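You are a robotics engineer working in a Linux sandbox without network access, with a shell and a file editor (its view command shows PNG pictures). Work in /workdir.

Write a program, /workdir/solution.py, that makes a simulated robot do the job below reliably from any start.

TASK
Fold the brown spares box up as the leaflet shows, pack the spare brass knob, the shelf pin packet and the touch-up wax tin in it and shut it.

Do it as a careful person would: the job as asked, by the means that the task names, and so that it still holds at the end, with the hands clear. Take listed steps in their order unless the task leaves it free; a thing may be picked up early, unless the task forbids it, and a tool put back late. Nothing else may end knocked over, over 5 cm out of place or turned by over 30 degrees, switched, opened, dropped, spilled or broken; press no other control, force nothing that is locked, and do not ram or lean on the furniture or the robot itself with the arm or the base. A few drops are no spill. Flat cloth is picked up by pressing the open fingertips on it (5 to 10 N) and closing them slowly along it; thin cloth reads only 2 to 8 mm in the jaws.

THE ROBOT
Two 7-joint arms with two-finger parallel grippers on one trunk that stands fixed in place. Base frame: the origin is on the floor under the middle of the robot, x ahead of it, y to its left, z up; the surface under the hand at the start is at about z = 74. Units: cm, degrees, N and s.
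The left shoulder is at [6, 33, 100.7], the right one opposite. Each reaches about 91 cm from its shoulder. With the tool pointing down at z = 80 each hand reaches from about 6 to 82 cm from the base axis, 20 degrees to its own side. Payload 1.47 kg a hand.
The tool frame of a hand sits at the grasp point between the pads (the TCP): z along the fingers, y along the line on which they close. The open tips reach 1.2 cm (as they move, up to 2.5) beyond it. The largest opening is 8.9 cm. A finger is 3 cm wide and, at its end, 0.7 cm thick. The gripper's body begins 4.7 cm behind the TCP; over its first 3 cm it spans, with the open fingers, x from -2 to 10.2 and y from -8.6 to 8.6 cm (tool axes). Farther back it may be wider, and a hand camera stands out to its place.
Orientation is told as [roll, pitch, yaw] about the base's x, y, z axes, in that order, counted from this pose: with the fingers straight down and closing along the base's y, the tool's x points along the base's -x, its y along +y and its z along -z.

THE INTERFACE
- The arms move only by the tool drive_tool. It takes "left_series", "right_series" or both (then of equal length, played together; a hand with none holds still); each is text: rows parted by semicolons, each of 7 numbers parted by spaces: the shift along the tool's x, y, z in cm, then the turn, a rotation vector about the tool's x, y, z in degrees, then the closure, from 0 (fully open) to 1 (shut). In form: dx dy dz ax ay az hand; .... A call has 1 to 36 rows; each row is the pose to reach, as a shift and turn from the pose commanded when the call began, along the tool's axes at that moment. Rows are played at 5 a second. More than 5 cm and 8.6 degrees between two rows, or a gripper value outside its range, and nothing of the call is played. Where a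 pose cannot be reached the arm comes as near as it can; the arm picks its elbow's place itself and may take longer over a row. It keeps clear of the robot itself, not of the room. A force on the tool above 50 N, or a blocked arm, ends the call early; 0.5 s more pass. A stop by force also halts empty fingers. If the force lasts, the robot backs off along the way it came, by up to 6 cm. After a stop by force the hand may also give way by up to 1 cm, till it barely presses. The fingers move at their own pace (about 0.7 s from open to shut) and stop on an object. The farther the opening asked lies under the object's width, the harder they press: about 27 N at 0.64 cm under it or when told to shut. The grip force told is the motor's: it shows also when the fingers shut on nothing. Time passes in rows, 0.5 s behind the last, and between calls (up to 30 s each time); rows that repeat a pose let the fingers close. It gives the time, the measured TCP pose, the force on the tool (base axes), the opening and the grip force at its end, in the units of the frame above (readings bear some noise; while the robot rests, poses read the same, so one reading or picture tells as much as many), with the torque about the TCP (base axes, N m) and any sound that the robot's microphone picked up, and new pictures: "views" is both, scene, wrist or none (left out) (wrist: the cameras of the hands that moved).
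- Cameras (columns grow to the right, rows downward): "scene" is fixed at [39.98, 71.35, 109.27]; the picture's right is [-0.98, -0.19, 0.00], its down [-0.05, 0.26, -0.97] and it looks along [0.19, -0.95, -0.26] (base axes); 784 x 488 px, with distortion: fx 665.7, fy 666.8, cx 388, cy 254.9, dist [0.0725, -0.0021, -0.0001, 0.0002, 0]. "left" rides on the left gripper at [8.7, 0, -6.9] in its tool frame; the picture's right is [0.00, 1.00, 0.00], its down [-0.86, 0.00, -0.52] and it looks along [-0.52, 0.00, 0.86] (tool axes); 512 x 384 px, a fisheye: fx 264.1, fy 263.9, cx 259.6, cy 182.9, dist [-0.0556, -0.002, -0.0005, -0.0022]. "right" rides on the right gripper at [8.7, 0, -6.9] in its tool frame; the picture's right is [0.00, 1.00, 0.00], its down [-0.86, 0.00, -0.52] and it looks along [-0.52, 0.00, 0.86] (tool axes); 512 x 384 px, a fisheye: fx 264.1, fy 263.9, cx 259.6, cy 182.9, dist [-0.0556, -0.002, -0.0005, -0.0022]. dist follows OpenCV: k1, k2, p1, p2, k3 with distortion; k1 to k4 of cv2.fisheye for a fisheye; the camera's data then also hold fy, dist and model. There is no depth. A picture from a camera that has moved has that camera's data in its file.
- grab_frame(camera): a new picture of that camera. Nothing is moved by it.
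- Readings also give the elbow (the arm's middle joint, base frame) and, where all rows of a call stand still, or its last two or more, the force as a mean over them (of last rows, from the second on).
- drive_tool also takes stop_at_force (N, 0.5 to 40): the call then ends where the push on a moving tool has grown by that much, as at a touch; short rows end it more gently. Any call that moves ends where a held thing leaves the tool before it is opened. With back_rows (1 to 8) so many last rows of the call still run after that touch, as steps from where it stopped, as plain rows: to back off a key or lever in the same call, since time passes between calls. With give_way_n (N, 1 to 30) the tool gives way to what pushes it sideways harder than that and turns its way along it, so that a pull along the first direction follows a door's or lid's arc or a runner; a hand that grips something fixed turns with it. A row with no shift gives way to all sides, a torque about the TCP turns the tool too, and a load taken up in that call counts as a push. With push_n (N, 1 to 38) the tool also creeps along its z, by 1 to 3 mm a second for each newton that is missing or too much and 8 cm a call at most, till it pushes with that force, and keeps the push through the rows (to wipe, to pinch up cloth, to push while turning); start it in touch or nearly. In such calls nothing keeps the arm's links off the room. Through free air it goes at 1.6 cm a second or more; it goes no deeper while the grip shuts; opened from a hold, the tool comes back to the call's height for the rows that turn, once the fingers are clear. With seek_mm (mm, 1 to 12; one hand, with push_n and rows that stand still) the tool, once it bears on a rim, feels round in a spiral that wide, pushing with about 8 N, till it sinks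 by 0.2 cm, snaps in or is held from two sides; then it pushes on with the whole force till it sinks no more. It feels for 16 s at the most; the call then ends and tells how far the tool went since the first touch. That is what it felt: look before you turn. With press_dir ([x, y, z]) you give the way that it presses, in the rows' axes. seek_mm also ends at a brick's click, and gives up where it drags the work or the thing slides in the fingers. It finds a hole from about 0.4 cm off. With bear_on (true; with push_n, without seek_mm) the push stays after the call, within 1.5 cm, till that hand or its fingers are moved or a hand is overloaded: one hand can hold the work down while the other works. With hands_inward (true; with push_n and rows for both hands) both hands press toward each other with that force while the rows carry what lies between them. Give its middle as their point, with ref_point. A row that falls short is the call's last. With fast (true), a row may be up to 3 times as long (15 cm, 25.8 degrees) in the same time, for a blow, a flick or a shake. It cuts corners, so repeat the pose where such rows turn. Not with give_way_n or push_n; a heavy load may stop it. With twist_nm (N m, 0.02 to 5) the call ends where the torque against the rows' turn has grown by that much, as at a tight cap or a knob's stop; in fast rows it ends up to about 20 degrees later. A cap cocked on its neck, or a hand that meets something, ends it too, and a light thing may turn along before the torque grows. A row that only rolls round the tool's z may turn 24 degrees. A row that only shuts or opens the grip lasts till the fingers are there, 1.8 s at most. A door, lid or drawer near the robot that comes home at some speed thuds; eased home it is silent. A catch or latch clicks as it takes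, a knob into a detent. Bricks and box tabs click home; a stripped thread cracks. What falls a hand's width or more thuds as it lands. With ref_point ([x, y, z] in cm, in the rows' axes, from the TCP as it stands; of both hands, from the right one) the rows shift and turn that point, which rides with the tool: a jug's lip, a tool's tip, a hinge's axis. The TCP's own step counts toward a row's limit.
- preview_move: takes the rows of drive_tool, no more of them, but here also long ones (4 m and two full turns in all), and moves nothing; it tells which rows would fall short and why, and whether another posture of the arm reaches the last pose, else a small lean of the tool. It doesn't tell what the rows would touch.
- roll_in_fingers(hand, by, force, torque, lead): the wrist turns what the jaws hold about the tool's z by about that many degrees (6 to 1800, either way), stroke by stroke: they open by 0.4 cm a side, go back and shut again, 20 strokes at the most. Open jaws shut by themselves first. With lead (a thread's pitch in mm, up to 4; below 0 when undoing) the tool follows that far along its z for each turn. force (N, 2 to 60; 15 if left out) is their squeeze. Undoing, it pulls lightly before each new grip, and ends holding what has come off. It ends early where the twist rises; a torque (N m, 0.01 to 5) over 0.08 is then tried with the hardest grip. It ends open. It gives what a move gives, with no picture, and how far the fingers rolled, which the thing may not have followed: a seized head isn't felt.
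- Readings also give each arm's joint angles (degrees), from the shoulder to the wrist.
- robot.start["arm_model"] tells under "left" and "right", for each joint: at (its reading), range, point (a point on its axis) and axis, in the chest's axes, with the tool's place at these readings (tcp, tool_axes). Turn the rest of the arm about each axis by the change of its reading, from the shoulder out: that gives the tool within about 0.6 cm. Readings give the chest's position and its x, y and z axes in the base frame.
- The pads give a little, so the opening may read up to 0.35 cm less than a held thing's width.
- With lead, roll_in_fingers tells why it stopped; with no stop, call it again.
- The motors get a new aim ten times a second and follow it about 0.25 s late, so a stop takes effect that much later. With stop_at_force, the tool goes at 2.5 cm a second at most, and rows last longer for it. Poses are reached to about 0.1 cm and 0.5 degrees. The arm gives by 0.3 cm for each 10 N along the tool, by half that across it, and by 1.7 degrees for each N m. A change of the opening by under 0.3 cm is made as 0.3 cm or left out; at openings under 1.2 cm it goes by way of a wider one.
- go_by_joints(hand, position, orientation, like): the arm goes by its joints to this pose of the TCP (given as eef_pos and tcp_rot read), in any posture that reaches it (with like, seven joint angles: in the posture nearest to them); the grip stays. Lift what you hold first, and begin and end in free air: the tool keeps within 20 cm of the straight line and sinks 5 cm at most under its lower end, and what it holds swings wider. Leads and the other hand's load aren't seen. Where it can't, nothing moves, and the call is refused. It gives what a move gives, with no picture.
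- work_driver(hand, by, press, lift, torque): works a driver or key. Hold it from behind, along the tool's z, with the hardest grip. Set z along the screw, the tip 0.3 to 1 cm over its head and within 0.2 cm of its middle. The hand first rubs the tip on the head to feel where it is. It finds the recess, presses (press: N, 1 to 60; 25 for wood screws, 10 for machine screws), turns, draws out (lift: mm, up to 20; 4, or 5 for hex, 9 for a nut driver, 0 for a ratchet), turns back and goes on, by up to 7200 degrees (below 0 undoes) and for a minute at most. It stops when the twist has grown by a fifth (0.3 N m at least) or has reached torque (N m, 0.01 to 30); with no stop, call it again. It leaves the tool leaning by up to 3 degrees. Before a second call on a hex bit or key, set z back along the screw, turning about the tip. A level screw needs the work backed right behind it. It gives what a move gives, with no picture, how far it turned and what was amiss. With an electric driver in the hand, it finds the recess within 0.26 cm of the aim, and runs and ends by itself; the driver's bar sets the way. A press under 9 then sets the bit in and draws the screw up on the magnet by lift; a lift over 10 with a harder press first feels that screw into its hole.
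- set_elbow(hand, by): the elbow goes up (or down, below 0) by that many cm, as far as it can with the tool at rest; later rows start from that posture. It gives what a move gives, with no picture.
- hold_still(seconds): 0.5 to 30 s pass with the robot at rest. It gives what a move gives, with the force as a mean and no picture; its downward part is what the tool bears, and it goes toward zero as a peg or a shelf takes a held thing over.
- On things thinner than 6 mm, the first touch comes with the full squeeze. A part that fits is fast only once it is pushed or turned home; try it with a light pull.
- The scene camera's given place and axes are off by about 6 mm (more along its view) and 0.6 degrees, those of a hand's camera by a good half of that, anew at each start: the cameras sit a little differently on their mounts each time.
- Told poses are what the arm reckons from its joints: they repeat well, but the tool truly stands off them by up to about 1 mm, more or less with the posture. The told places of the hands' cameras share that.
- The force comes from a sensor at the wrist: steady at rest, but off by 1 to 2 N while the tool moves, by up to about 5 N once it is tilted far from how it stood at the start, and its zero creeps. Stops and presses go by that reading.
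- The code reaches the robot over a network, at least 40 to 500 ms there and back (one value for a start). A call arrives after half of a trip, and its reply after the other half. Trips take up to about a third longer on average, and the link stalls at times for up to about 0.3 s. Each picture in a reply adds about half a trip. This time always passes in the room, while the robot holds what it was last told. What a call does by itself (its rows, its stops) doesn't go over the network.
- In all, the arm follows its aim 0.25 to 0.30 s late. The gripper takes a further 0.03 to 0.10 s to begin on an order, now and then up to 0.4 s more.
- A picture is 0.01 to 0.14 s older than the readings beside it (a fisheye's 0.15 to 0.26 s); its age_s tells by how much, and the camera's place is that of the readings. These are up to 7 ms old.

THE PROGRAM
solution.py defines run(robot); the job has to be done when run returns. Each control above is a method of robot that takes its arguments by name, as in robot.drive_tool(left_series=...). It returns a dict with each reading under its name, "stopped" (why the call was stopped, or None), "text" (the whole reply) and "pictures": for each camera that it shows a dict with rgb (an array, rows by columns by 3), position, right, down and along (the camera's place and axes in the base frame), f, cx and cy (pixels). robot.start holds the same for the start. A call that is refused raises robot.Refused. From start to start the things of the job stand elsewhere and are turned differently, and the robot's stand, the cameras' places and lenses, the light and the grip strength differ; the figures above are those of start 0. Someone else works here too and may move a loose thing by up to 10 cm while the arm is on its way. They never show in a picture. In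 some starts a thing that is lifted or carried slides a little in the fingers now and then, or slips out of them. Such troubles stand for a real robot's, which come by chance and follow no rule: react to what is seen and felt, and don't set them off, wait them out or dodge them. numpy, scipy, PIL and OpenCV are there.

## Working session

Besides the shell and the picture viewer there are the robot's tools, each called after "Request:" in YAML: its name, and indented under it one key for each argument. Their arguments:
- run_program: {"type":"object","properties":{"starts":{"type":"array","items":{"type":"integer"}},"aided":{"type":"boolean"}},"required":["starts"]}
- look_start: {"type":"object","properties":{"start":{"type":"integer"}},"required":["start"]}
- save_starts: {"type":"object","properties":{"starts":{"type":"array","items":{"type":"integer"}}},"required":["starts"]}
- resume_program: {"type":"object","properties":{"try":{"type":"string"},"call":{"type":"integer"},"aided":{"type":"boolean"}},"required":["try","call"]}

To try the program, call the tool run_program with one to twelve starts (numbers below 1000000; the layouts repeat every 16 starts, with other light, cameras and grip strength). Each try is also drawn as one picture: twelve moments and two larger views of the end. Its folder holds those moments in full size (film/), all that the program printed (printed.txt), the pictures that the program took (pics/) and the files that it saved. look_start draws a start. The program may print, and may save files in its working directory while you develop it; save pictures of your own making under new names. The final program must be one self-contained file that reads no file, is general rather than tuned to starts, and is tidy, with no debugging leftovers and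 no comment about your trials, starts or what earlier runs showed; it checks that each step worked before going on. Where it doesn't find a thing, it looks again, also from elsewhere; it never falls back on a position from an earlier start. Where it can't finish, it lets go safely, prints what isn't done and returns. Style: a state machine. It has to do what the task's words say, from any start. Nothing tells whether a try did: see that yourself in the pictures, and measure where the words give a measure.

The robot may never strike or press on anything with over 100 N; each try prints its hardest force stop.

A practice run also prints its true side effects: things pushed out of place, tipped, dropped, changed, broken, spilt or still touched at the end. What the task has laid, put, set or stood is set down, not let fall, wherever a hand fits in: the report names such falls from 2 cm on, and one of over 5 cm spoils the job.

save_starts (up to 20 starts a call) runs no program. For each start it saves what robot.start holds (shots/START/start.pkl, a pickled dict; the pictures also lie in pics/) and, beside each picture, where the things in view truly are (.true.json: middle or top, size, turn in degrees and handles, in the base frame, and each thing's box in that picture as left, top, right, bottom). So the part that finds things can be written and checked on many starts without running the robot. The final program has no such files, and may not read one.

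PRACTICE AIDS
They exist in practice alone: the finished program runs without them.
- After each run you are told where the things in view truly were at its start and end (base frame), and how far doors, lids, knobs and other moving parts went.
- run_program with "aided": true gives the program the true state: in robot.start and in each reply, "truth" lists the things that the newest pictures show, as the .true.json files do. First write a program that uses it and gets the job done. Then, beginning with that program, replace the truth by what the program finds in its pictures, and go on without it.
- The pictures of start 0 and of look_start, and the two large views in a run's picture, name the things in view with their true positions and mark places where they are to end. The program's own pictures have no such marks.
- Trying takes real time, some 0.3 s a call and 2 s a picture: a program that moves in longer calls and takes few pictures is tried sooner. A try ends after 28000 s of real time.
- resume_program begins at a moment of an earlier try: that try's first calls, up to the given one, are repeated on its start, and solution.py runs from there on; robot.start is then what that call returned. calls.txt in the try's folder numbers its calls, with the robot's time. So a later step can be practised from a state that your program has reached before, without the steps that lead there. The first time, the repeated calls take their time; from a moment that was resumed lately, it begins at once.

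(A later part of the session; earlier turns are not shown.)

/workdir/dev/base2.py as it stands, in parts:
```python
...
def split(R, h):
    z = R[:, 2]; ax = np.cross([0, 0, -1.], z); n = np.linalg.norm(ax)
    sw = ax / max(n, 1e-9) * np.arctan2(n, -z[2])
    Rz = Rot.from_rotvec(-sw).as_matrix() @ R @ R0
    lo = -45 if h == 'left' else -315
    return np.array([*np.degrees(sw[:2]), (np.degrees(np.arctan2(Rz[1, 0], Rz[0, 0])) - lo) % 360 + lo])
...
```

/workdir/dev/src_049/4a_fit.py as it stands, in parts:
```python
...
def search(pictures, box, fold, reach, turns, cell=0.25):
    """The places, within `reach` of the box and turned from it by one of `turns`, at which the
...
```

```bash
cd /workdir; for s in 16 34 39 44; do echo "--- $s"; awk '/== start_sides/{f=1} /== fold_sides/{f=0} f' runs/049_start$s/log.txt | grep -v "^   q" | head -48 | cut -c1-190; done
```

```text
--- 16
== start_sides call 37 t 58.80 22:30:19
  see 40 [51.8 -14.8 182] q0.93 n1  |  off=(-0.1 0.1 -0.3)
level 0.15 0.19 
steer 0 (4.19 -0.37 0.20) (-3.70 0.15 0.30) (12.97 0.01 0.13) (-12.95 0.05 0.24) |  off=(0.0 0.1 -0.5)
steer 0 (10.58 -0.73 0.60) (-10.40 0.22 0.10) (13.12 0.12 -0.03) (-12.74 0.22 0.41) | NS=-2 off=(0.2 0.2 -0.5) tilt 1
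steer 0 (18.17 -1.04 0.40) (-17.59 0.52 0.50) (13.23 0.21 -0.11) (-12.56 0.22 0.40) | NS=-3 FS=2 off=(0.3 0.3 -0.3)
steer 0 (23.00 -0.54 0.60) (-22.00 0.50 1.60) (13.29 0.17 -0.03) (-12.49 0.17 0.50) | NS=-3 FS=4 off=(0.4 0.3 -0.1)
steer 4 (25.50 -0.54 1.00) (-24.27 1.19 1.90) (13.30 0.09 0.45) (-12.43 0.11 0.66) | NS=3 FS=5 off=(0.4 0.2 -0.3)
steer 8 (0.10 0.10 0.10) (0.87 -0.64 2.40) (10.68 -0.47 1.46) (-10.66 -0.67 0.18) 
  see 58 [49.1 -15.1 185] q0.90 n6 NS*=-7 FS*=-1 |  off=(-0.1 0.0 -0.1)
FAILED start_sides the near side stands at -7 degrees |  off=(-0.1 0.0 -0.1)
  see 67 [49.1 -15.1 185] q0.90 n1 NS=-7 |  off=(-0.1 -0.0 -0.0)
== start_sides call 67 t 95.60 22:32:56
  see 70 [49.2 -15.0 184] q0.87 n1 NS=-7 |  off=(0.0 0.1 0.2)
level 0.15 0.18 
steer 0 (3.39 -0.27 0.20) (-4.03 -0.19 0.30) (12.96 0.04 0.11) (-12.92 0.13 0.21) |  off=(0.0 0.2 -0.2)
steer 0 (0.11 0.09 0.70) (-1.13 0.99 2.40) (12.10 -0.03 0.22) (-12.20 0.07 0.20) | NS=-2 off=(0.8 0.2 0.0) tilt 1
steer 0 (0.89 -0.17 1.20) (-3.13 1.05 2.90) (11.47 -0.11 0.19) (-11.69 -0.07 0.18) | NS=-4 FS=-2 off=(1.3 0.1 0.6) tilt 1
steer 0 (2.09 -0.16 2.90) (-4.77 0.57 2.10) (10.87 0.05 0.22) (-11.17 -0.03 0.19) | NS=-3 FS=-4 off=(1.8 0.2 0.6) tilt 2
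steer 4 (-0.52 -0.26 0.10) (0.32 0.28 -0.60) (10.20 -0.10 0.38) (-10.25 -0.08 0.36) | NS=-2 off=(2.8 0.1 0.8) tilt 1
  see 87 [46.5 -15.3 186] q0.90 n6 NS*=21 FS*=-2 | NS=-2 off=(-0.0 0.0 -0.4)
FAILED start_sides the far side stands at -2 degrees | NS=-2 off=(-0.0 0.0 -0.4)
  see 96 [46.4 -15.4 186] q0.85 n1 NS=21 | NS=-2 off=(-0.1 -0.0 -0.4)
== start_sides call 96 t 131.90 22:35:18
== slide_blank call 96 t 131.90 22:35:18
  see 99 [46.4 -15.4 185] q0.85 n1 NS=21 | NS=-2 off=(-0.0 -0.0 -0.2)
slide -0.10 (10.49 -14.31 0.07) (4.09 30.74 0.10) (-0.07 -2.81 0.30) (-0.21 3.03 0.30) 
slide -0.27 (10.49 -14.23 -0.00) (4.05 30.73 0.13) (0.39 -5.36 0.30) (-0.55 5.78 0.20) 
slide -0.27 (10.44 -14.25 0.11) (3.99 30.69 0.06) (0.79 -5.16 0.20) (-0.46 5.74 0.30) 
slide -0.33 (10.46 -14.24 0.02) (3.96 30.71 0.10) (1.05 -6.13 0.10) (-0.35 6.21 0.60) 
  see 109 [50.7 -15.0 183] q0.85 n1 NS=21 |  off=(-0.1 -0.0 -0.0)
== start_sides call 109 t 146.80 22:36:57
  see 112 [50.7 -14.8 183] q0.93 n1 NS=21 |  off=(0.0 0.1 0.2)
level 0.15 0.18 
steer 0 (4.32 0.39 0.70) (-4.71 -0.07 0.20) (12.99 0.12 0.14) (-12.86 0.11 0.25) | NS=-2 off=(0.1 0.2 -0.2)
steer 0 (-0.08 0.50 0.70) (-1.01 -0.25 2.30) (12.02 0.01 0.28) (-12.09 -0.08 0.20) | NS=-2 off=(0.9 0.2 0.6)
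steer 0 (1.92 0.31 2.40) (-3.35 -0.94 1.20) (11.54 -0.01 0.16) (-11.63 0.05 0.18) | NS=-5 off=(1.3 0.2 -0.0) tilt 1
steer 0 (2.25 0.99 3.00) (-3.71 -0.12 1.30) (10.85 -0.02 0.29) (-11.05 0.09 0.19) | NS=-4 FS=-3 off=(1.9 0.2 -0.0) tilt 1
steer 4 (-0.30 0.01 0.80) (0.09 -0.20 0.30) (10.30 -0.02 0.36) (-10.33 -0.15 0.52) | NS=-2 FS=-2 off=(2.8 0.2 0.7) tilt 1
  see 129 [47.9 -15.0 184] q0.90 n6 NS*=9 FS*=-2 | NS=-2 off=(-0.0 0.1 -0.3)
FAILED start_sides the far side stands at -3 degrees | NS=-2 off=(-0.0 0.1 -0.3)
  see 138 [48.0 -15.0 184] q0.90 n1 NS=9 | NS=-2 off=(-0.0 0.1 -0.0)
== start_sides call 138 t 185.30 22:39:20
== slide_blank call 138 t 185.30 22:39:20
  see 141 [48.0 -15.1 184] q0.88 n1 NS=9 | NS=-2 off=(0.0 -0.0 0.0)
slide -0.10 (10.41 -14.41 -0.03) (3.93 30.69 0.17) (0.56 -3.94 0.00) (-0.45 4.04 0.10) 
slide -0.23 (10.39 -14.41 0.07) (3.89 30.69 0.15) (0.59 -5.05 0.10) (-0.59 5.05 0.00) 
slide -0.31 (10.40 -14.43 -0.01) (3.92 30.68 0.15) (0.99 -6.67 0.00) (-0.40 6.44 0.10) 
--- 34
== start_sides call 37 t 70.10 22:31:32
  see 40 [50.4 -5.9 185] q0.90 n1  |  off=(0.1 -0.0 0.1)
level 0.15 0.22 
steer 0 (3.11 -0.07 -0.10) (-3.42 -0.10 0.30) (12.97 0.02 0.13) (-12.89 0.13 0.23) |  off=(0.0 0.0 -0.3)
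steer 0 (11.73 -1.32 3.70) (-11.25 -0.13 0.10) (13.02 0.06 0.11) (-12.79 0.27 0.44) |  off=(0.1 0.1 -0.5)
steer 0 (19.21 -2.97 6.70) (-19.45 0.28 0.70) (13.02 0.07 0.10) (-12.76 0.29 0.66) | FS=5 off=(0.1 0.1 -0.5)
steer 0 (22.33 -2.94 4.60) (-22.84 1.68 1.40) (13.04 0.07 0.10) (-12.74 0.23 0.47) | FS=2 off=(0.1 0.1 -0.3)
steer 4 (24.36 -0.31 0.50) (-24.98 1.26 1.10) (13.15 0.10 0.22) (-12.60 0.11 0.56) | FS=4 off=(0.2 0.1 -0.1)
steer 8 (0.11 0.09 -0.10) (-1.39 -0.98 4.20) (10.82 -0.27 1.41) (-10.87 -0.79 0.41) 
  see 58 [50.4 -5.5 185] q0.87 n3 NS*=14 FS*=0 |  off=(-0.0 0.0 -0.4)
FAILED start_sides the far side stands at 1 degrees |  off=(-0.0 0.0 -0.4)
  see 67 [50.5 -5.5 185] q0.81 n1 NS=14 |  off=(0.0 0.1 -0.2)
== start_sides call 67 t 112.40 22:34:28
  see 70 [50.5 -5.5 185] q0.88 n1 NS=14 |  off=(0.0 0.1 -0.3)
level 0.15 0.20 
steer 0 (4.40 -0.17 1.20) (-4.24 -0.35 0.40) (12.98 -0.05 0.04) (-12.87 0.15 0.21) |  off=(0.1 0.1 -0.3)
steer 0 (11.57 -0.87 1.90) (-11.81 0.39 -0.20) (13.05 0.07 0.04) (-12.78 0.30 0.37) | FS=2 off=(0.1 0.3 -0.3)
steer 0 (18.93 -1.68 3.50) (-20.11 0.78 0.70) (13.05 0.11 0.04) (-12.75 0.29 0.56) | FS=4 off=(0.2 0.3 -0.3)
steer 0 (23.41 -0.85 4.70) (-24.48 1.24 1.70) (13.05 0.11 0.05) (-12.74 0.24 0.47) | FS=3 off=(0.2 0.3 -0.3)
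steer 4 (24.71 -0.86 0.80) (-24.07 1.31 1.20) (13.16 -0.02 0.28) (-12.65 0.03 0.58) | NS=3 FS=5 off=(0.2 0.1 0.1)
steer 8 (26.57 -1.52 2.20) (-25.74 0.55 1.90) (13.12 0.06 0.81) (-12.63 0.04 0.93) 
steer 13 (25.87 -0.26 2.70) (-25.21 0.90 2.50) (12.98 0.04 1.27) (-12.56 0.03 1.28) | NS=15 FS=13 off=(0.3 0.1 0.3)
steer 18 (23.35 -0.35 4.90) (-22.83 1.81 3.00) (12.79 0.04 1.89) (-12.42 0.01 1.66) 
steer 24 (20.94 -0.35 5.60) (-19.29 2.12 4.10) (12.60 0.06 2.26) (-12.24 -0.13 2.16) 
steer 31 (18.25 -0.12 8.40) (-16.28 0.96 5.00) (12.19 0.05 2.91) (-12.01 -0.14 2.63) 
steer 39 (15.00 0.55 8.40) (-13.45 1.13 5.30) (11.84 0.03 3.39) (-11.69 -0.13 3.11) 
  see 95 [51.0 -5.5 184] q0.83 n3 NS*=28 FS*=18 | NS=22 FS=18 off=(-0.1 0.0 -0.4)
== start_sides call 95 t 150.30 22:37:49
--- 39
== start_sides call 36 t 62.40 22:30:39
  see 39 [51.6 -5.9 184] q0.91 n1  |  off=(-0.0 0.1 -0.2)
level 0.15 0.19 
steer 0 (3.53 0.24 0.20) (-3.21 0.03 1.00) (12.93 0.03 0.17) (-12.90 0.11 0.21) |  off=(0.0 0.2 -0.2)
steer 0 (11.21 -0.22 0.70) (-11.30 0.42 0.40) (13.04 0.10 -0.03) (-12.75 0.20 0.45) | NS=-3 off=(0.1 0.3 -0.2) tilt 1
steer 0 (17.64 -0.08 0.00) (-17.60 0.58 0.10) (13.09 0.10 -0.15) (-12.66 0.25 0.41) | NS=-4 off=(0.2 0.3 -0.2)
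steer 0 (23.43 -0.41 0.10) (-22.68 1.15 1.30) (13.11 0.07 -0.06) (-12.62 0.25 0.48) | NS=-4 FS=4 off=(0.2 0.3 -0.4)
steer 4 (25.31 -0.74 0.90) (-25.38 1.15 1.60) (13.10 0.07 0.42) (-12.58 0.13 0.68) | NS=2 FS=6 off=(0.3 0.2 -0.4)
   >> 52 drive_tool ['stops so far: 1, the hardest at 50 N', 'stopped in row 2 (right hand): the force on the tool passed its limit at 50 N (the readings are from after the stop); the comman
FAILED start_sides a move was stopped: stopped in row 2 (right hand): the force on the tool passed its limit at 50 N (the readings are from after the stop); the commanded pose is now the mea
   >> 54 drive_tool ['stops so far: 1, the hardest at 50 N']
   >> 55 drive_tool ['stops so far: 1, the hardest at 50 N']
   >> 56 drive_tool ['stops so far: 1, the hardest at 50 N']
   >> 57 drive_tool ['stops so far: 1, the hardest at 50 N']
   >> 58 drive_tool ['stops so far: 1, the hardest at 50 N']
   >> 59 drive_tool ['stops so far: 1, the hardest at 50 N']
  see 61 [49.1 -6.1 187] q0.87 n6 NS*=-3 FS*=0 |  off=(-0.1 0.0 0.1)
== start_sides call 61 t 97.60 22:33:15
   >> 62 drive_tool ['stops so far: 1, the hardest at 50 N']
  see 64 [49.2 -6.0 187] q0.91 n1  |  off=(0.0 0.1 -0.1)
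   >> 65 drive_tool ['stops so far: 1, the hardest at 50 N']
   >> 66 drive_tool ['stops so far: 1, the hardest at 50 N']
level 0.15 0.20 
   >> 67 drive_tool ['stops so far: 1, the hardest at 50 N']
steer 0 (3.61 -0.15 -0.30) (-4.39 -0.45 0.70) (12.98 0.03 0.13) (-12.85 0.05 0.20) |  off=(0.1 0.1 -0.4)
   >> 69 drive_tool ['stops so far: 1, the hardest at 50 N']
steer 0 (11.06 -0.18 0.40) (-10.95 0.27 -0.20) (13.09 -0.02 -0.01) (-12.69 0.32 0.41) | NS=-2 off=(0.2 0.2 -1.0) tilt 1
   >> 71 drive_tool ['stops so far: 1, the hardest at 50 N']
steer 0 (17.76 -0.63 -0.20) (-18.03 0.86 -0.10) (13.17 -0.00 -0.08) (-12.57 0.25 0.36) | NS=-3 off=(0.3 0.1 -0.8)
   >> 73 drive_tool ['stops so far: 1, the hardest at 50 N']
steer 0 (23.66 -0.97 -0.10) (-23.88 0.89 0.70) (13.21 0.02 -0.07) (-12.52 0.25 0.44) | NS=-4 FS=3 off=(0.3 0.2 -0.8)
   >> 75 drive_tool ['stops so far: 1, the hardest at 50 N']
steer 4 (24.88 -0.92 0.50) (-24.74 1.20 0.80) (13.21 0.06 0.49) (-12.49 0.13 0.64) | NS=3 FS=5 off=(0.3 0.1 -0.4)
   >> 77 drive_tool ['stops so far: 1, the hardest at 50 N']
steer 8 (-0.10 0.01 -0.10) (0.31 0.06 -0.50) (10.79 -0.09 1.33) (-10.77 -0.81 0.27) 
   >> 78 drive_tool ['stops so far: 1, the hardest at 50 N']
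   >> 79 drive_tool ['stops so far: 1, the hardest at 50 N']
   >> 80 drive_tool ['stops so far: 1, the hardest at 50 N']
  see 82 [46.7 -6.5 190] q0.89 n6 NS*=-8 FS*=0 |  off=(-0.1 0.1 -0.0)
FAILED start_sides the near side stands at -8 degrees |  off=(-0.1 0.1 -0.0)
   >> 84 drive_tool ['stops so far: 1, the hardest at 50 N']
   >> 85 drive_tool ['stops so far: 1, the hardest at 50 N']
   >> 86 drive_tool ['stops so far: 1, the hardest at 50 N']
   >> 87 drive_tool ['stops so far: 1, the hardest at 50 N']
   >> 88 drive_tool ['stops so far: 1, the hardest at 50 N']
   >> 89 drive_tool ['stops so far: 1, the hardest at 50 N']
  see 91 [46.7 -6.5 190] q0.88 n1 NS=-8 |  off=(-0.1 0.1 0.2)
== start_sides call 91 t 145.90 22:36:19
--- 44
== start_sides call 35 t 54.70 22:28:46
  see 38 [51.2 -17.9 180] q0.89 n1  |  off=(0.1 -0.0 0.4)
level 0.16 0.17 
steer 0 (5.50 -0.91 2.50) (-5.10 0.11 0.00) (13.00 -0.02 0.14) (-12.93 0.12 0.24) |  off=(-0.0 0.1 0.4)
steer 0 (12.10 -0.92 3.20) (-12.70 0.13 0.00) (13.08 0.19 0.15) (-12.76 0.18 0.36) | FS=2 off=(0.1 0.2 0.6)
steer 0 (18.10 -1.94 5.90) (-20.20 0.04 1.10) (13.12 0.24 0.15) (-12.71 0.20 0.53) | FS=4 off=(0.2 0.2 0.6)
steer 0 (22.40 -1.64 6.60) (-25.80 0.45 1.70) (13.14 0.24 0.15) (-12.70 0.19 0.45) | FS=3 off=(0.2 0.2 0.6)
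steer 4 (23.70 -0.25 0.30) (-23.80 0.45 0.90) (13.32 0.03 0.18) (-12.49 0.03 0.47) | FS=3 off=(0.3 0.0 0.5)
   >> 51 drive_tool ['stops so far: 1, the hardest at 50 N', 'stopped in row 3 (right hand): the force on the tool passed its limit at 50 N (the readings are from after the stop); the comman
FAILED start_sides a move was stopped: stopped in row 3 (right hand): the force on the tool passed its limit at 50 N (the readings are from after the stop); the commanded pose is now the mea
   >> 53 drive_tool ['stops so far: 1, the hardest at 50 N']
   >> 54 drive_tool ['stops so far: 1, the hardest at 50 N']
   >> 55 drive_tool ['stops so far: 1, the hardest at 50 N']
   >> 56 drive_tool ['stops so far: 1, the hardest at 50 N']
   >> 57 drive_tool ['stops so far: 1, the hardest at 50 N']
   >> 58 drive_tool ['stops so far: 1, the hardest at 50 N']
  see 60 [51.6 -17.7 180] q0.84 n3 NS*=1 FS*=2 |  off=(-0.1 0.1 -0.2)
== start_sides call 60 t 86.70 22:31:29
   >> 61 drive_tool ['stops so far: 1, the hardest at 50 N']
  see 63 [51.8 -17.7 180] q0.92 n1  |  off=(0.1 0.1 0.3)
   >> 64 drive_tool ['stops so far: 1, the hardest at 50 N']
   >> 65 drive_tool ['stops so far: 1, the hardest at 50 N']
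level 0.15 0.16 
   >> 66 drive_tool ['stops so far: 1, the hardest at 50 N']
steer 0 (4.00 -0.39 2.40) (-4.30 -0.41 -0.30) (12.98 0.04 0.16) (-12.94 0.13 0.18) |  off=(-0.0 0.1 0.1)
   >> 68 drive_tool ['stops so far: 1, the hardest at 50 N']
steer 0 (12.70 -2.38 7.20) (-12.50 0.48 -0.50) (13.04 0.15 0.15) (-12.83 0.26 0.38) | FS=2 off=(0.0 0.2 -0.1)
   >> 70 drive_tool ['stops so far: 1, the hardest at 50 N']
steer 0 (18.10 -1.27 6.50) (-20.60 0.47 0.80) (13.10 0.18 0.15) (-12.73 0.27 0.42) | FS=3 off=(0.1 0.2 0.1)
   >> 72 drive_tool ['stops so far: 1, the hardest at 50 N']
steer 0 (23.20 -2.47 7.40) (-24.50 0.77 1.30) (13.20 0.22 0.15) (-12.64 0.16 0.38) | FS=3 off=(0.2 0.2 0.1)
   >> 74 drive_tool ['stops so far: 1, the hardest at 50 N']
steer 4 (23.30 0.03 0.90) (-23.50 0.77 1.30) (13.36 0.09 0.22) (-12.48 -0.03 0.55) | FS=4 off=(0.4 0.1 0.5)
   >> 76 drive_tool ['stops so far: 1, the hardest at 50 N']
steer 8 (25.00 -0.76 1.00) (-24.60 0.67 1.60) (13.34 -0.02 0.73) (-12.37 0.02 0.86) 
   >> 77 drive_tool ['stops so far: 1, the hardest at 50 N']
steer 13 (26.80 -1.46 2.30) (-25.80 1.06 2.50) (13.26 0.01 1.16) (-12.29 0.02 1.33) | NS=12 FS=14 off=(0.4 0.0 0.1)
   >> 79 drive_tool ['stops so far: 1, the hardest at 50 N']
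steer 18 (24.00 -2.17 5.60) (-23.00 1.07 2.50) (12.97 0.05 2.01) (-12.18 -0.01 1.59) 
   >> 80 drive_tool ['stops so far: 1, the hardest at 50 N']
steer 24 (21.10 0.43 5.80) (-18.00 1.77 3.40) (12.81 0.05 2.34) (-12.02 -0.02 2.07) 
   >> 81 drive_tool ['stops so far: 1, the hardest at 50 N']
steer 31 (18.50 1.33 8.10) (-15.60 1.78 4.30) (12.44 0.06 2.90) (-11.79 -0.06 2.62) 
   >> 82 drive_tool ['stops so far: 1, the hardest at 50 N']
steer 39 (14.50 1.72 9.20) (-12.60 2.38 4.50) (11.92 0.06 3.54) (-11.48 -0.13 3.07) 
   >> 83 hold_still ['stops so far: 1, the hardest at 50 N']
   >> 84 drive_tool ['stops so far: 1, the hardest at 50 N']
   >> 85 drive_tool ['stops so far: 1, the hardest at 50 N']
```

```bash
cd /workdir && cat > dev/t17.py <<'EOF'
import re,glob,sys,numpy as np
for f in sorted(sum([glob.glob('runs/%s_start*/log.txt'%b) for b in sys.argv[1:]],[])):
    L=open(f).read().split('\n'); edge=[l for l in L if l.startswith('plan')][0].split()[1]
    rows=[]; bx=None
    def flush():
        if not rows: return
        R=np.array(rows); span=R[:,7]-R[:,10]
        print(f.split('/')[1][2:],'over %4.1f'%(float(edge)-(bx-13)),'zN',*['%5.2f'%v for v in R[:6,9]],'zF',*['%4.2f'%v for v in R[:6,12]],'VN',*['%2.0f'%v for v in R[2:8,3]],'F',*['%2.0f'%v for v in ((R[:,1]-R[:,4])/2)[3:7]],'shr',*['%.2f'%v for v in (span[3]-span[5:8])])
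    for l in L:
        if l.startswith('  see') and not rows: bx=float(re.search(r'\[([\d.]+)',l).group(1))
        if l.startswith('steer'): rows.append([float(v) for v in re.findall(r'-?[\d.]+',l.split('|')[0])])
        elif rows and not l.startswith('   >>'): 
            try: flush()
            except Exception as e: print(f,'short')
            rows=[]
EOF
python dev/t17.py 044 045 049
```

```text
4_start16 over  3.7 zN  0.01 -0.02 -0.09 -0.01  0.40  0.84 zF 0.22 0.35 0.52 0.48 0.64 0.88 VN -1 -0  0  1  1  4 F 24 25 25 26 shr 0.15 0.34 0.62
4_start18 over  1.0 zN  0.06  0.05  0.07  0.08  0.20  0.72 zF 0.20 0.45 0.59 0.53 0.60 0.88 VN  3  5 -0  1  2  4 F 23 26 26 25 shr 0.10 0.33 0.56
4_start20 over -0.2 zN  0.12  0.14  0.17  0.17  0.24  0.85 zF 0.19 0.43 0.55 0.46 0.63 1.00 VN  6  4  1  2  3  4 F 22 25 26 26 shr 0.16 0.35 0.57
4_start22 over  4.1 zN  0.09  0.02 -0.06 -0.02  0.39  0.85 zF 0.26 0.45 0.48 0.45 0.60 0.92 VN -0  0 -0  1  2  4 F 24 25 25 26 shr 0.14 0.30 0.58
4_start23 over  3.6 zN  0.03 -0.05 -0.02 -0.03  0.41  0.83 zF 0.23 0.46 0.45 0.39 0.65 0.87 VN  0  0  0  1  2  4 F 24 24 26 26 shr 0.13 0.32 0.56
4_start25 over  3.9 zN -0.04 -0.06 -0.09 -0.01  0.40  0.79 zF 0.23 0.48 0.50 0.52 0.58 0.93 VN  1  0  1  1  3  4 F 24 25 25 25 shr 0.10 0.31 0.57
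4_start26 over -5.0 zN  0.20  0.20  0.20  0.22  0.27  0.79 zF 0.20 0.46 0.56 0.43 0.55 0.96 VN  8  6  1  1  2  4 F 23 24 25 26 shr 0.08 0.33 0.48
4_start27 over  1.0 zN  0.09  0.08  0.10  0.11  0.21  0.80 zF 0.23 0.43 0.51 0.50 0.59 0.90 VN  4  4  0  1  2  4 F 23 25 25 25 shr 0.11 0.33 0.55
4_start28 over -4.4 zN  0.27  0.29  0.30  0.31  0.33  0.79 zF 0.16 0.44 0.46 0.46 0.51 0.86 VN  8  7  2  2  2  4 F 23 24 25 25 shr 0.08 0.29 0.58
4_start29 over -5.7 zN  0.19  0.19  0.20  0.20  0.27  0.79 zF 0.26 0.49 0.55 0.43 0.56 1.02 VN  8  5  0  1  2  5 F 24 24 25 25 shr 0.13 0.30 0.55
4_start30 over  3.9 zN  0.07 -0.06 -0.09 -0.04  0.50  0.80 zF 0.20 0.33 0.50 0.52 0.63 0.90 VN  0  0  0  1  2  4 F 24 25 26 25 shr 0.04 0.25 0.55
5_start16 over  3.4 zN  0.07 -0.03 -0.07 -0.00  0.48  0.80 zF 0.29 0.42 0.44 0.44 0.65 1.00 VN  0 -0  1  1  2  4 F 24 25 26 26 shr 0.17 0.34 0.58
5_start18 over  0.0 zN  0.05  0.05  0.07  0.08  0.10  0.83 zF 0.21 0.43 0.56 0.44 0.64 0.93 VN  4  3  0  0  1  4 F 23 25 25 25 shr 0.13 0.30 0.58
5_start29 over -5.7 zN  0.17  0.17  0.20  0.21  0.31  0.76 zF 0.29 0.47 0.54 0.44 0.60 0.92 VN  7  6  1  1  2  4 F 24 25 25 26 shr 0.11 0.28 0.53
5_start32 over  4.5 zN  0.10 -0.05 -0.03 -0.05  0.43  0.85 zF 0.25 0.48 0.46 0.47 0.69 0.94 VN  0  0  0  1  2  4 F 22 25 25 26 shr 0.18 0.35 0.56
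5_start33 over -5.6 zN  0.23  0.22  0.22  0.23  0.29  0.83 zF 0.16 0.42 0.48 0.36 0.50 0.90 VN  6  6  1  1  2  4 F 23 24 25 25 shr 0.12 0.34 0.57
5_start34 over  1.8 zN  0.16  0.09 -0.05 -0.06  0.27  0.75 zF 0.27 0.42 0.57 0.46 0.60 0.90 VN  2  2 -1 -0 -0 -0 F 24 25 26 28 shr -0.05 -0.03 -0.01
5_start35 over  4.1 zN  0.03 -0.05 -0.09  0.00  0.43  0.79 zF 0.20 0.39 0.52 0.48 0.63 0.96 VN -0 -1  0  0  2  3 F 24 25 25 26 shr 0.19 0.35 0.58
5_start36 over -0.3 zN  0.20  0.19  0.18  0.19  0.21  0.80 zF 0.22 0.38 0.56 0.48 0.48 0.88 VN  8  7  1  2  2  4 F 22 24 25 26 shr 0.10 0.30 0.53
5_start37 over -4.7 zN  0.21  0.23  0.25  0.25  0.26  0.92 zF 0.20 0.43 0.56 0.51 0.51 0.86 VN  8  7  0  1  2  4 F 24 24 25 26 shr 0.09 0.31 0.55
5_start40 over -6.0 zN  0.21  0.22  0.20  0.21  0.25  0.91 zF 0.20 0.36 0.47 0.42 0.54 0.85 VN  8  5  0  1  2  4 F 22 24 25 26 shr 0.12 0.26 0.60
5_start45 over -5.5 zN  0.20  0.20  0.21  0.23  0.26  0.86 zF 0.22 0.45 0.50 0.49 0.53 0.95 VN  5  5  1  1  2  4 F 24 25 26 26 shr 0.11 0.29 0.55
5_start47 over  4.5 zN  0.02 -0.04 -0.08  0.04  0.39  0.84 zF 0.26 0.39 0.54 0.41 0.58 1.06 VN  1  1  0  1  2  4 F 24 24 25 26 shr 0.17 0.33 0.53
9_start16 over  3.7 zN  0.13 -0.03 -0.11 -0.03  0.45  1.46 zF 0.24 0.41 0.40 0.50 0.66 0.18 VN  0  1  1  0 F 22 25 -0 shr 4.44
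9_start16 over  6.3 zN  0.11  0.22  0.19  0.22  0.38 zF 0.21 0.20 0.18 0.19 0.36 VN  1  3  0 F  3 -0 shr
9_start16 over  4.8 zN  0.14  0.28  0.16  0.29  0.36 zF 0.25 0.20 0.18 0.19 0.52 VN  2  3  1 F  3 -0 shr
9_start16 over  4.1 zN  0.18  0.17  0.20  0.19  0.41 zF 0.21 0.20 0.19 0.27 0.42 VN  2  4 -0 F  4  0 shr
9_start16 over  6.8 zN  0.09  0.26  0.18  0.19  0.39 zF 0.27 0.20 0.26 0.20 0.54 VN  3  2  0 F  3  0 shr
9_start19 over  3.6 zN  0.04 -0.15 -0.06 -0.07  0.51  0.79 zF 0.20 0.38 0.46 0.46 0.68 0.93 VN  0  1  1  2  3  4 F 24 25 26 25 shr 0.08 0.27 0.53
9_start34 over  1.1 zN  0.13  0.11  0.10  0.10  0.22  1.41 zF 0.23 0.44 0.66 0.47 0.56 0.41 VN  7  5  0 -0 F 23 25  1 shr 4.09
9_start34 over  1.0 zN  0.04  0.04  0.04  0.05  0.28  0.81 zF 0.21 0.37 0.56 0.47 0.58 0.93 VN  4  5  1  2  3  5 F 24 24 26 26 shr 0.04 0.25 0.58
9_start38 over  3.9 zN  0.09 -0.02 -0.13 -0.06  0.41  0.89 zF 0.17 0.39 0.49 0.47 0.56 0.94 VN  0 -0  1  1  3  4 F 23 26 26 26 shr 0.09 0.24 0.60
9_start39 over  3.9 zN  0.17 -0.03 -0.15 -0.06  0.42 zF 0.21 0.45 0.41 0.48 0.68 VN  0  0  1 F 23 25 shr
9_start39 over  6.3 zN  0.13 -0.01 -0.08 -0.07  0.49  1.33 zF 0.20 0.41 0.36 0.44 0.64 0.27 VN -0 -0  0 -0 F 24 25 -0 shr 4.17
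9_start39 over  3.9 zN  0.14  0.04 -0.09 -0.04  0.46  0.87 zF 0.20 0.38 0.49 0.52 0.56 0.82 VN  0  0  1  2  2  4 F 24 26 26 25 shr 0.05 0.24 0.60
9_start41 over  3.4 zN  0.12 -0.04 -0.03 -0.14  0.46  0.75 zF 0.21 0.42 0.49 0.49 0.58 0.91 VN  0 -0  1  2  4  4 F 23 25 26 25 shr 0.07 0.35 0.55
9_start42 over -4.3 zN  0.09  0.07  0.07  0.07  0.30  0.76 zF 0.24 0.40 0.46 0.46 0.52 0.96 VN  8  4  0  1  2  4 F 23 24 25 26 shr 0.16 0.35 0.61
9_start43 over -0.1 zN  0.12  0.11  0.10  0.10  0.27  0.80 zF 0.22 0.39 0.59 0.47 0.54 0.93 VN  6  5  1  2  3  4 F 23 25 25 25 shr 0.11 0.33 0.57
9_start44 over -5.2 zN  0.14  0.15  0.15  0.15  0.18 zF 0.24 0.36 0.53 0.45 0.47 VN  6  7  0 F 24 24 shr
9_start44 over -5.8 zN  0.16  0.15  0.15  0.15  0.22  0.73 zF 0.18 0.38 0.42 0.38 0.55 0.86 VN  6  7  1  1  2  6 F 24 23 25 26 shr 0.13 0.29 0.69
9_start46 over  5.3 zN  0.08 -0.03 -0.12 -0.02  0.45  0.82 zF 0.18 0.45 0.44 0.44 0.64 0.90 VN  0  0  1  2  3  4 F 23 25 26 26 shr 0.09 0.32 0.60
9_start48 over  4.4 zN  0.02 -0.03 -0.05 -0.06  0.51  0.86 zF 0.18 0.30 0.47 0.40 0.60 0.93 VN -0 -0  1  1  2  4 F 23 25 26 26 shr 0.13 0.30 0.61
9_start50 over  0.9 zN  0.07  0.05  0.05  0.05  0.26  0.85 zF 0.18 0.38 0.53 0.47 0.59 0.89 VN  5  3  1  2  2  4 F 23 25 25 26 shr 0.10 0.25 0.55
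```

```bash
cd /workdir && awk '/== roll_front/{f=1} /== raise_back/{f=0} f' runs/049_start48/log.txt | grep -v "^   q" | cut -c1-190; grep -c free_wall runs/049_start*/log.txt; for s in 48 34 50 38 39 41 42 43 44 46 19; do echo "--- $s"; grep -E "^(rolled|lock 8|pick|set|grip|lid|in |folded)" runs/049_start$s/log.txt | grep -E "^(rolled|lock|pick)" | cut -c1-150; done
```

```text
== roll_front call 164 t 293.00 22:49:46
  see 171 [50.3 -12.5 183] q0.88 n1 FW=46 WT=24 | FW=52 WT=14 NS=80 NFE=85 NBE=89 FS=78 FFE=85 FBE=88 off=(0.1 0.1 0.4)
ears (0.46 -0.73 6.50) (-0.05 6.88 4.07) 
  see 178 [50.1 -12.5 183] q0.87 n2 FW*=46 WT*=24 NFE=82 | FW=51 WT=14 NS=92 NFE=89 NBE=92 FS=92 FFE=89 FBE=89 off=(-0.0 0.1 0.1)
roll (0.67 -0.54 4.60) | FW=90 WT=70 IW=29 NS=92 NFE=90 NBE=98 FS=92 FFE=90 FBE=97 off=(-0.0 0.1 0.2)
   >> 187 drive_tool ['stopped in row 3 (left hand): the held thing left the tool; the commanded pose is now the measured one']
rolled (1.04 0.64 -0.50) (-0.01 -6.60 1.49) 1.27 3.30 | FW=90 WT=76 IW=104 NS=90 NFE=90 NBE=95 FS=92 FFE=90 FBE=95 off=(-0.0 -0.2 -0.1) tilt 1
== seat_tabs call 189 t 332.20 22:53:48
pinch (1.15 -2.67 -0.40) (-0.02 -6.88 1.91) 0.96 18.60 | FW=90 WT=77 IW=103 NS=90 NFE=90 NBE=97 FS=92 FFE=90 FBE=98 off=(-0.0 0.0 -0.5)
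stroke (5.64 -6.44 12.80) (-0.10 -6.78 1.92) 0 | FW=90 WT=77 IW=103 NS=90 NFE=90 NBE=98 FS=92 FFE=90 FBE=98 off=(-0.0 0.1 -0.5)
== lock_front call 195 t 339.10 22:54:24
   >> 197 drive_tool ['heard: click, click']
lock 8 (2.59 -2.05 7.20) (-0.00 -6.56 5.12) 2 
lock 16 (5.51 -5.23 14.70) (-0.02 -6.50 5.06) 2 
  see 207 [49.7 -12.6 183] q0.82 n1  | FW=89 WT=85 IW=94 NS=89 NFE=90 NBE=89 FS=92 FFE=90 FBE=89 off=(0.0 -0.0 0.1)
runs/049_start16/log.txt:0
runs/049_start19/log.txt:0
runs/049_start34/log.txt:0
runs/049_start38/log.txt:0
runs/049_start39/log.txt:0
runs/049_start41/log.txt:0
runs/049_start42/log.txt:0
runs/049_start43/log.txt:1
runs/049_start44/log.txt:0
runs/049_start46/log.txt:0
runs/049_start48/log.txt:0
runs/049_start50/log.txt:0
--- 48
rolled (1.04 0.64 -0.50) (-0.01 -6.60 1.49) 1.27 3.30 | FW=90 WT=76 IW=104 NS=90 NFE=90 NBE=95 FS=92 FFE=90 FBE=95 off=(-0.0 -0.2 -0.1) tilt 1
lock 8 (2.59 -2.05 7.20) (-0.00 -6.56 5.12) 2 
pick spare brass knob [55.7 15.5 105] (300 0 3.00 1.01) | true (55.80 15.20 75.80) -113.00 
pick shelf pin packet [63.0 12.4 73] (253.07 0 3.40 2.16) | true (63.00 12.10 75.30) -107.00 
pick touch-up wax tin [70.0 9.6 45] (290 0 4.50 0.64) | true (70.20 9.10 75.30) -113.00 
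--- 34
rolled (0.56 0.76 -0.10) (0.01 -6.59 1.45) 1.31 3.30 | FW=90 WT=75 IW=105 NS=92 NFE=90 NBE=95 FS=92 FFE=90 FBE=95 off=(0.1 -0.2 -0.1)
lock 8 (2.52 -1.10 8.30) (-0.02 -6.70 5.14) 2 
pick spare brass knob [59.2 26.2 94] (290 0 3.00 0.95) | true (59.10 26.10 75.80) -73.00 
pick shelf pin packet [66.5 28.4 113] (293.20 0 3.40 2.07) | true (66.50 28.40 75.30) -67.00 
pick touch-up wax tin [73.7 30.5 135] (20 0 4.50 0.73) | true (74.00 30.70 75.30) -73.00 
--- 50
rolled (-0.08 2.62 4.20) (0.03 -6.36 1.74) 1.33 3.90 | FW=90 WT=80 IW=100 NS=91 NFE=90 NBE=98 FS=90 FFE=90 FBE=99 off=(0.1 0.0 -0.4)
lock 8 (2.63 -0.92 8.10) (0.01 -6.63 5.16) 2 
pick spare brass knob [58.9 26.5 135] (330 0 3.00 0.82) | true (59.10 26.10 75.80) -73.00 
pick shelf pin packet [66.5 28.5 113] (292.62 0 3.40 2.08) | true (66.60 28.40 75.30) -67.00 
pick touch-up wax tin [73.6 30.9 90] (330 0 4.50 0.59) | true (74.00 30.70 75.30) -73.00 
--- 38
rolled (1.22 0.34 0.60) (0.12 -6.60 1.50) 1.32 3.80 | FW=90 WT=74 IW=106 NS=92 NFE=90 NBE=93 FS=92 FFE=90 FBE=94 off=(-0.3 -0.2 -0.3)
lock 8 (1.71 -1.79 6.90) (-0.07 -6.58 5.15) 2 
pick spare brass knob [57.9 19.8 117] (310 0 3.00 0.81) | true (58.00 19.70 75.80) -7.00 
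pick shelf pin packet [58.9 27.4 178] (358.21 0 3.40 2.27) | true (58.90 27.40 75.30) -1.00 
pick touch-up wax tin [59.8 35.5 180] (260 0 4.50 0.71) | true (59.90 35.20 75.30) -7.00 
--- 39
rolled (-0.36 -0.77 0.90) (0.01 -6.68 1.55) 1.31 4.40 | FW=90 WT=80 IW=100 NS=91 NFE=90 NBE=91 FS=92 FFE=90 FBE=92 off=(0.0 -0.4 -0.8)
lock 8 (2.77 -1.82 8.40) (-0.05 -6.61 5.18) 2 
pick spare brass knob [75.8 29.0 135] (310 0 3.00 1.02) | true (76.00 29.10 75.80) 125.00 
pick shelf pin packet [69.4 24.6 131] (310.91 0 3.40 2.12) | true (69.60 24.50 75.30) 131.00 
pick touch-up wax tin [63.2 20.2 180] (260 0 4.50 0.71) | true (63.30 20.00 75.30) 125.00 
--- 41
rolled (-0.93 2.19 3.50) (-0.05 -6.24 1.88) 1.37 4.30 | FW=90 WT=70 IW=109 NS=92 NFE=90 NBE=98 FS=92 FFE=90 FBE=98 off=(0.0 0.0 0.3)
lock 8 (3.72 -1.54 8.80) (-0.08 -6.63 5.19) 2 
pick spare brass knob [72.7 30.0 180] (330 0 3.00 0.78) | true (72.80 30.00 75.80) -114.00 
pick shelf pin packet [73.6 29.5 70] (250.35 0 3.40 1.45) | true (73.60 29.30 75.30) -109.00 
pick touch-up wax tin [87.0 23.8 90] (340 36 4.50 0.74) | true (87.10 23.70 75.30) -114.00 
pick touch-up wax tin [60.9 7.8 63] (300 0 4.50 1.89) | true (60.80 7.70 74.90) -114.00 
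--- 42
rolled (-0.64 -0.55 0.00) (0.04 -6.38 1.45) 1.76 0.00 | FW=90 WT=77 IW=103 NS=92 NFE=90 NBE=95 FS=92 FFE=90 FBE=96 off=(-0.0 -0.2 -0.1) tilt 1
lock 8 (2.01 -1.26 8.00) (-0.03 -6.66 5.07) 2 
pick spare brass knob [44.1 35.6 138] (300 0 3.00 0.91) | true (44.40 35.40 75.80) 177.00 
pick shelf pin packet [43.7 27.7 4] (3.69 0 3.40 2.32) | true (44.00 27.60 75.30) -177.00 
pick touch-up wax tin [43.3 20.2 18] (310 0 4.50 0.57) | true (43.60 19.80 75.30) 177.00 
--- 43
rolled (-0.07 1.90 4.50) (-0.07 -6.13 1.78) 1.89 13.90 | FW=90 WT=73 IW=98 NS=92 NFE=90 NBE=92 FS=92 FFE=90 FBE=92 off=(-0.1 -0.4 -0.1)
lock 8 (3.16 -2.84 8.50) (0.00 -6.69 5.26) 0 
lock 8 (1.59 -0.62 6.80) (-0.01 -6.59 5.16) 2 
pick spare brass knob [62.0 8.7 135] (300 0 3.00 1.08) | true (62.20 8.70 75.80) 1.00 
pick shelf pin packet [62.1 16.4 7] (7.13 0 3.40 2.08) | true (62.00 16.50 75.30) 7.00 
pick touch-up wax tin [61.8 24.6 180] (270 0 4.50 0.76) | true (61.90 24.30 75.30) 1.00 
--- 44
rolled (-1.20 2.80 3.00) (0.02 -6.36 1.71) 1.29 11.10 | FW=90 WT=74 IW=106 NS=92 NFE=90 NBE=93 FS=92 FFE=90 FBE=91 off=(-0.1 0.0 -0.0)
lock 8 (3.20 -2.90 8.50) (-0.04 -6.70 5.13) 2 
pick spare brass knob [46.1 11.7 135] (300 0 3.00 0.99) | true (46.40 11.50 75.80) -58.00 
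pick shelf pin packet [52.9 15.9 127] (307.87 0 3.40 2.10) | true (53.10 15.60 75.30) -52.00 
pick touch-up wax tin [59.4 20.2 180] (300 0 4.50 0.73) | true (59.70 19.70 75.30) -58.00 
--- 46
rolled (1.11 1.79 0.30) (0.02 -6.57 1.57) 1.33 3.50 | FW=90 WT=77 IW=103 NS=92 NFE=90 NBE=95 FS=92 FFE=90 FBE=95 off=(-0.2 -0.2 -0.6)
lock 8 (2.26 -1.36 8.50) (-0.00 -6.68 5.12) 2 
pick spare brass knob [55.7 39.4 135] (330 0 3.00 0.82) | true (55.70 39.30 75.80) -165.00 
pick shelf pin packet [57.8 31.7 21] (20.56 0 3.40 1.94) | true (57.70 31.80 75.30) -159.00 
pick touch-up wax tin [59.5 24.2 45] (330 0 4.50 0.76) | true (59.80 24.30 75.30) -165.00 
--- 19
rolled (0.28 1.49 2.40) (0.02 -6.54 1.59) 1.32 4.40 | FW=90 WT=78 IW=102 NS=91 NFE=90 NBE=96 FS=92 FFE=90 FBE=101 off=(0.4 -0.1 -0.5)
lock 8 (2.73 -1.44 7.80) (-0.03 -6.65 5.23) 2 
pick spare brass knob [56.6 33.4 135] (310 0 3.00 0.80) | true (56.70 33.40 75.80) -147.00 
pick shelf pin packet [61.2 26.9 38] (37.87 0 3.40 2.21) | true (61.00 26.90 75.30) -141.00 
pick touch-up wax tin [65.0 20.6 63] (300 0 4.50 0.87) | true (65.20 20.30 75.30) -147.00 
```

```bash
cd /workdir && awk '/== roll_front/{f=1} /== raise_back/{f=0} f' runs/049_start43/log.txt | grep -v "^   q" | cut -c1-190; echo; awk '/== pack/{f=1} /== close_w/{f=0} f' runs/049_start41/log.txt | grep -v "^   q" | cut -c1-190
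```

```text
== roll_front call 162 t 334.20 22:51:36
  see 169 [50.4 -14.7 181] q0.89 n1  | FW=52 WT=15 NS=80 NFE=85 NBE=89 FS=80 FFE=85 FBE=89 off=(-0.1 0.1 0.1)
ears (-0.30 0.20 7.10) (-0.13 6.95 4.07) 
  see 176 [50.4 -14.6 181] q0.87 n2 FW*=49 WT*=22 NBE=88 FBE=88 | FW=52 WT=15 NS=92 NFE=89 NBE=95 FS=92 FFE=89 FBE=95 off=(-0.1 0.1 0.1)
roll (0.10 -0.10 4.70) | FW=90 WT=70 IW=31 NS=92 NFE=90 NBE=97 FS=92 FFE=90 FBE=97 off=(-0.1 0.2 -0.1)
rolled (-0.07 1.90 4.50) (-0.07 -6.13 1.78) 1.89 13.90 | FW=90 WT=73 IW=98 NS=92 NFE=90 NBE=92 FS=92 FFE=90 FBE=92 off=(-0.1 -0.4 -0.1)
== seat_tabs call 186 t 377.20 22:54:53
pinch (-0.13 -2.10 0.30) (-0.14 -7.01 1.85) 1.03 8.60 | FW=90 WT=70 IW=108 NS=92 NFE=90 NBE=93 FS=92 FFE=90 FBE=94 off=(-0.1 -0.2 -0.2)
stroke (2.74 -4.44 10.10) (-0.23 -6.95 1.76) 0 | FW=90 WT=70 IW=108 NS=92 NFE=90 NBE=94 FS=92 FFE=90 FBE=94 off=(-0.1 -0.2 -0.4)
== lock_front call 192 t 386.10 22:55:35
lock 8 (3.16 -2.84 8.50) (0.00 -6.69 5.26) 0 
lock 16 (5.53 -5.18 17.30) (-0.02 -6.66 5.25) 0 
lock 26 (9.08 -8.83 25.70) (-0.03 -6.64 5.24) 0 
== free_wall_top call 197 t 396.70 22:56:19
pinch (0.67 -1.91 -0.10) (-0.01 -6.93 1.91) 0.97 6.40 | FW=90 WT=70 IW=110 NS=92 NFE=90 NBE=95 FS=92 FFE=90 FBE=96 off=(-0.2 -0.1 -0.6)
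spread 3.80 3.80 (0.20 0.30 4.80) | FW=90 WT=70 IW=110 NS=92 NFE=90 NBE=91 FS=92 FFE=90 FBE=91 off=(-0.1 -0.0 -0.6)
spread 4.40 4.44 (-0.30 0.10 5.50) | FW=90 WT=71 IW=109 NS=91 NFE=90 NBE=91 FS=92 FFE=90 FBE=92 off=(-0.2 -0.1 -0.6)
spread 4.80 4.88 (0.00 0.00 5.70) | FW=90 WT=71 IW=109 NS=90 NFE=90 NBE=92 FS=91 FFE=90 FBE=92 off=(-0.2 -0.1 -0.6)
spread 5.20 5.36 (-0.21 -0.40 5.90) | FW=90 WT=72 IW=108 NS=90 NFE=90 NBE=92 FS=90 FFE=90 FBE=92 off=(-0.2 -0.1 -0.6)
spread 2 2.05 (-0.40 -0.19 -0.10) | FW=90 WT=72 IW=108 NS=91 NFE=90 NBE=90 FS=92 FFE=90 FBE=89 off=(-0.2 -0.1 -0.4)
stroke (2.47 -1.84 7.60) (-0.14 -6.74 1.65) 0 | FW=90 WT=79 IW=101 NS=90 NFE=90 NBE=90 FS=91 FFE=90 FBE=89 off=(-0.3 0.1 -0.2)
== lock_front call 218 t 425.90 22:58:41
   >> 220 drive_tool ['heard: click, click']
lock 8 (1.59 -0.62 6.80) (-0.01 -6.59 5.16) 2 
lock 16 (4.95 -3.77 15.70) (-0.04 -6.47 5.12) 2 
  see 227 [50.7 -14.7 181] q0.87 n1 WT=90 IW=90 | FW=89 WT=83 IW=96 NS=89 NFE=90 NBE=89 FS=91 FFE=90 FBE=89 off=(-0.0 -0.0 -0.1)

== pack call 257 t 468.40 23:01:45
found spare brass knob [72.9 30.3 148] | true (72.80 30.00 75.80) -114.00 
pick spare brass knob [72.7 30.0 180] (330 0 3.00 0.78) | true (72.80 30.00 75.80) -114.00 
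grip 0.55 3.08 25.60 (0.00 -0.10 0.30) 
  see 267 [56.9 -5.7 179] q0.88 n1 WT=90 NW=57 | FW=89 WT=84 IW=95 BW=43 LF=48 NS=92 NFE=90 NBE=90 NW=52 FS=92 FFE=90 FBE=91 FWg=52 off=(-0.1 -0.1 0.5)
set (0.30 -2.67 0.43) (0.51 -0.59 2.10) 3.08 
found spare brass knob [56.5 -3.2 117] | true (56.60 -3.20 75.70) -174.00 
== pack call 273 t 492.60 23:03:00
found shelf pin packet [79.9 26.9 73] | true (80.00 26.90 75.30) -108.00 
pick shelf pin packet [73.6 29.5 70] (250.35 0 3.40 1.45) | true (73.60 29.30 75.30) -109.00 
grip 0.55 3.33 28.50 (-0.00 0.10 0.20) 
  see 285 [56.9 -5.7 179] q0.87 n1 WT=90 NW=57 | FW=89 WT=84 IW=95 BW=43 LF=48 NS=92 NFE=90 NBE=90 NW=52 FS=92 FFE=90 FBE=91 FWg=52 off=(-0.1 -0.1 0.5)
   >> 287 drive_tool ["stopped in row 14 (left hand): the force on the tool changed by as much as was asked; the commanded pose now lies on the row's lin"]
set (3.58 1.43 0.63) (-0.20 0.10 0.10) 3.33 
found shelf pin packet [53.4 -7.2 180] | true (53.30 -7.10 75.20) -1.00 
== pack call 291 t 523.20 23:04:31
found touch-up wax tin [87.0 23.7 180] | true (87.10 23.70 75.30) -114.00 
pick touch-up wax tin [87.0 23.8 90] (340 36 4.50 0.74) | true (87.10 23.70 75.30) -114.00 
grip 1.43 4.48 27.50 (0.20 0.00 0.20) 
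  see 301 [56.9 -5.7 179] q0.87 n1 WT=90 NW=57 | FW=89 WT=84 IW=95 BW=43 LF=48 NS=92 NFE=90 NBE=90 NW=52 FS=92 FFE=90 FBE=91 FWg=52 off=(-0.1 -0.1 0.4)
set (-3.52 -13.53 1.08) (0.30 0.01 -0.30) 4.48 
found touch-up wax tin [60.9 7.9 27] | true (60.80 7.70 74.90) -114.00 
== pack call 307 t 548.00 23:05:43
found touch-up wax tin [60.9 7.7 135] | true (60.80 7.70 74.90) -114.00 
pick touch-up wax tin [60.9 7.8 63] (300 0 4.50 1.89) | true (60.80 7.70 74.90) -114.00 
grip 0.55 4.45 28.00 (-0.30 0.19 -0.30) 
  see 316 [56.9 -5.7 179] q0.90 n1 WT=90 NW=57 | FW=89 WT=84 IW=95 BW=43 LF=48 NS=92 NFE=90 NBE=90 NW=52 FS=92 FFE=90 FBE=91 FWg=52 off=(-0.1 -0.1 0.4)
   >> 318 drive_tool ["stopped in row 14 (left hand): the force on the tool changed by as much as was asked; the commanded pose now lies on the row's lin"]
set (-3.66 1.07 0.80) (-0.41 0.29 0.00) 4.45 
found touch-up wax tin [60.3 -6.8 63] | true (60.50 -6.90 75.20) -56.00 
== pack call 322 t 570.80 23:06:55
```

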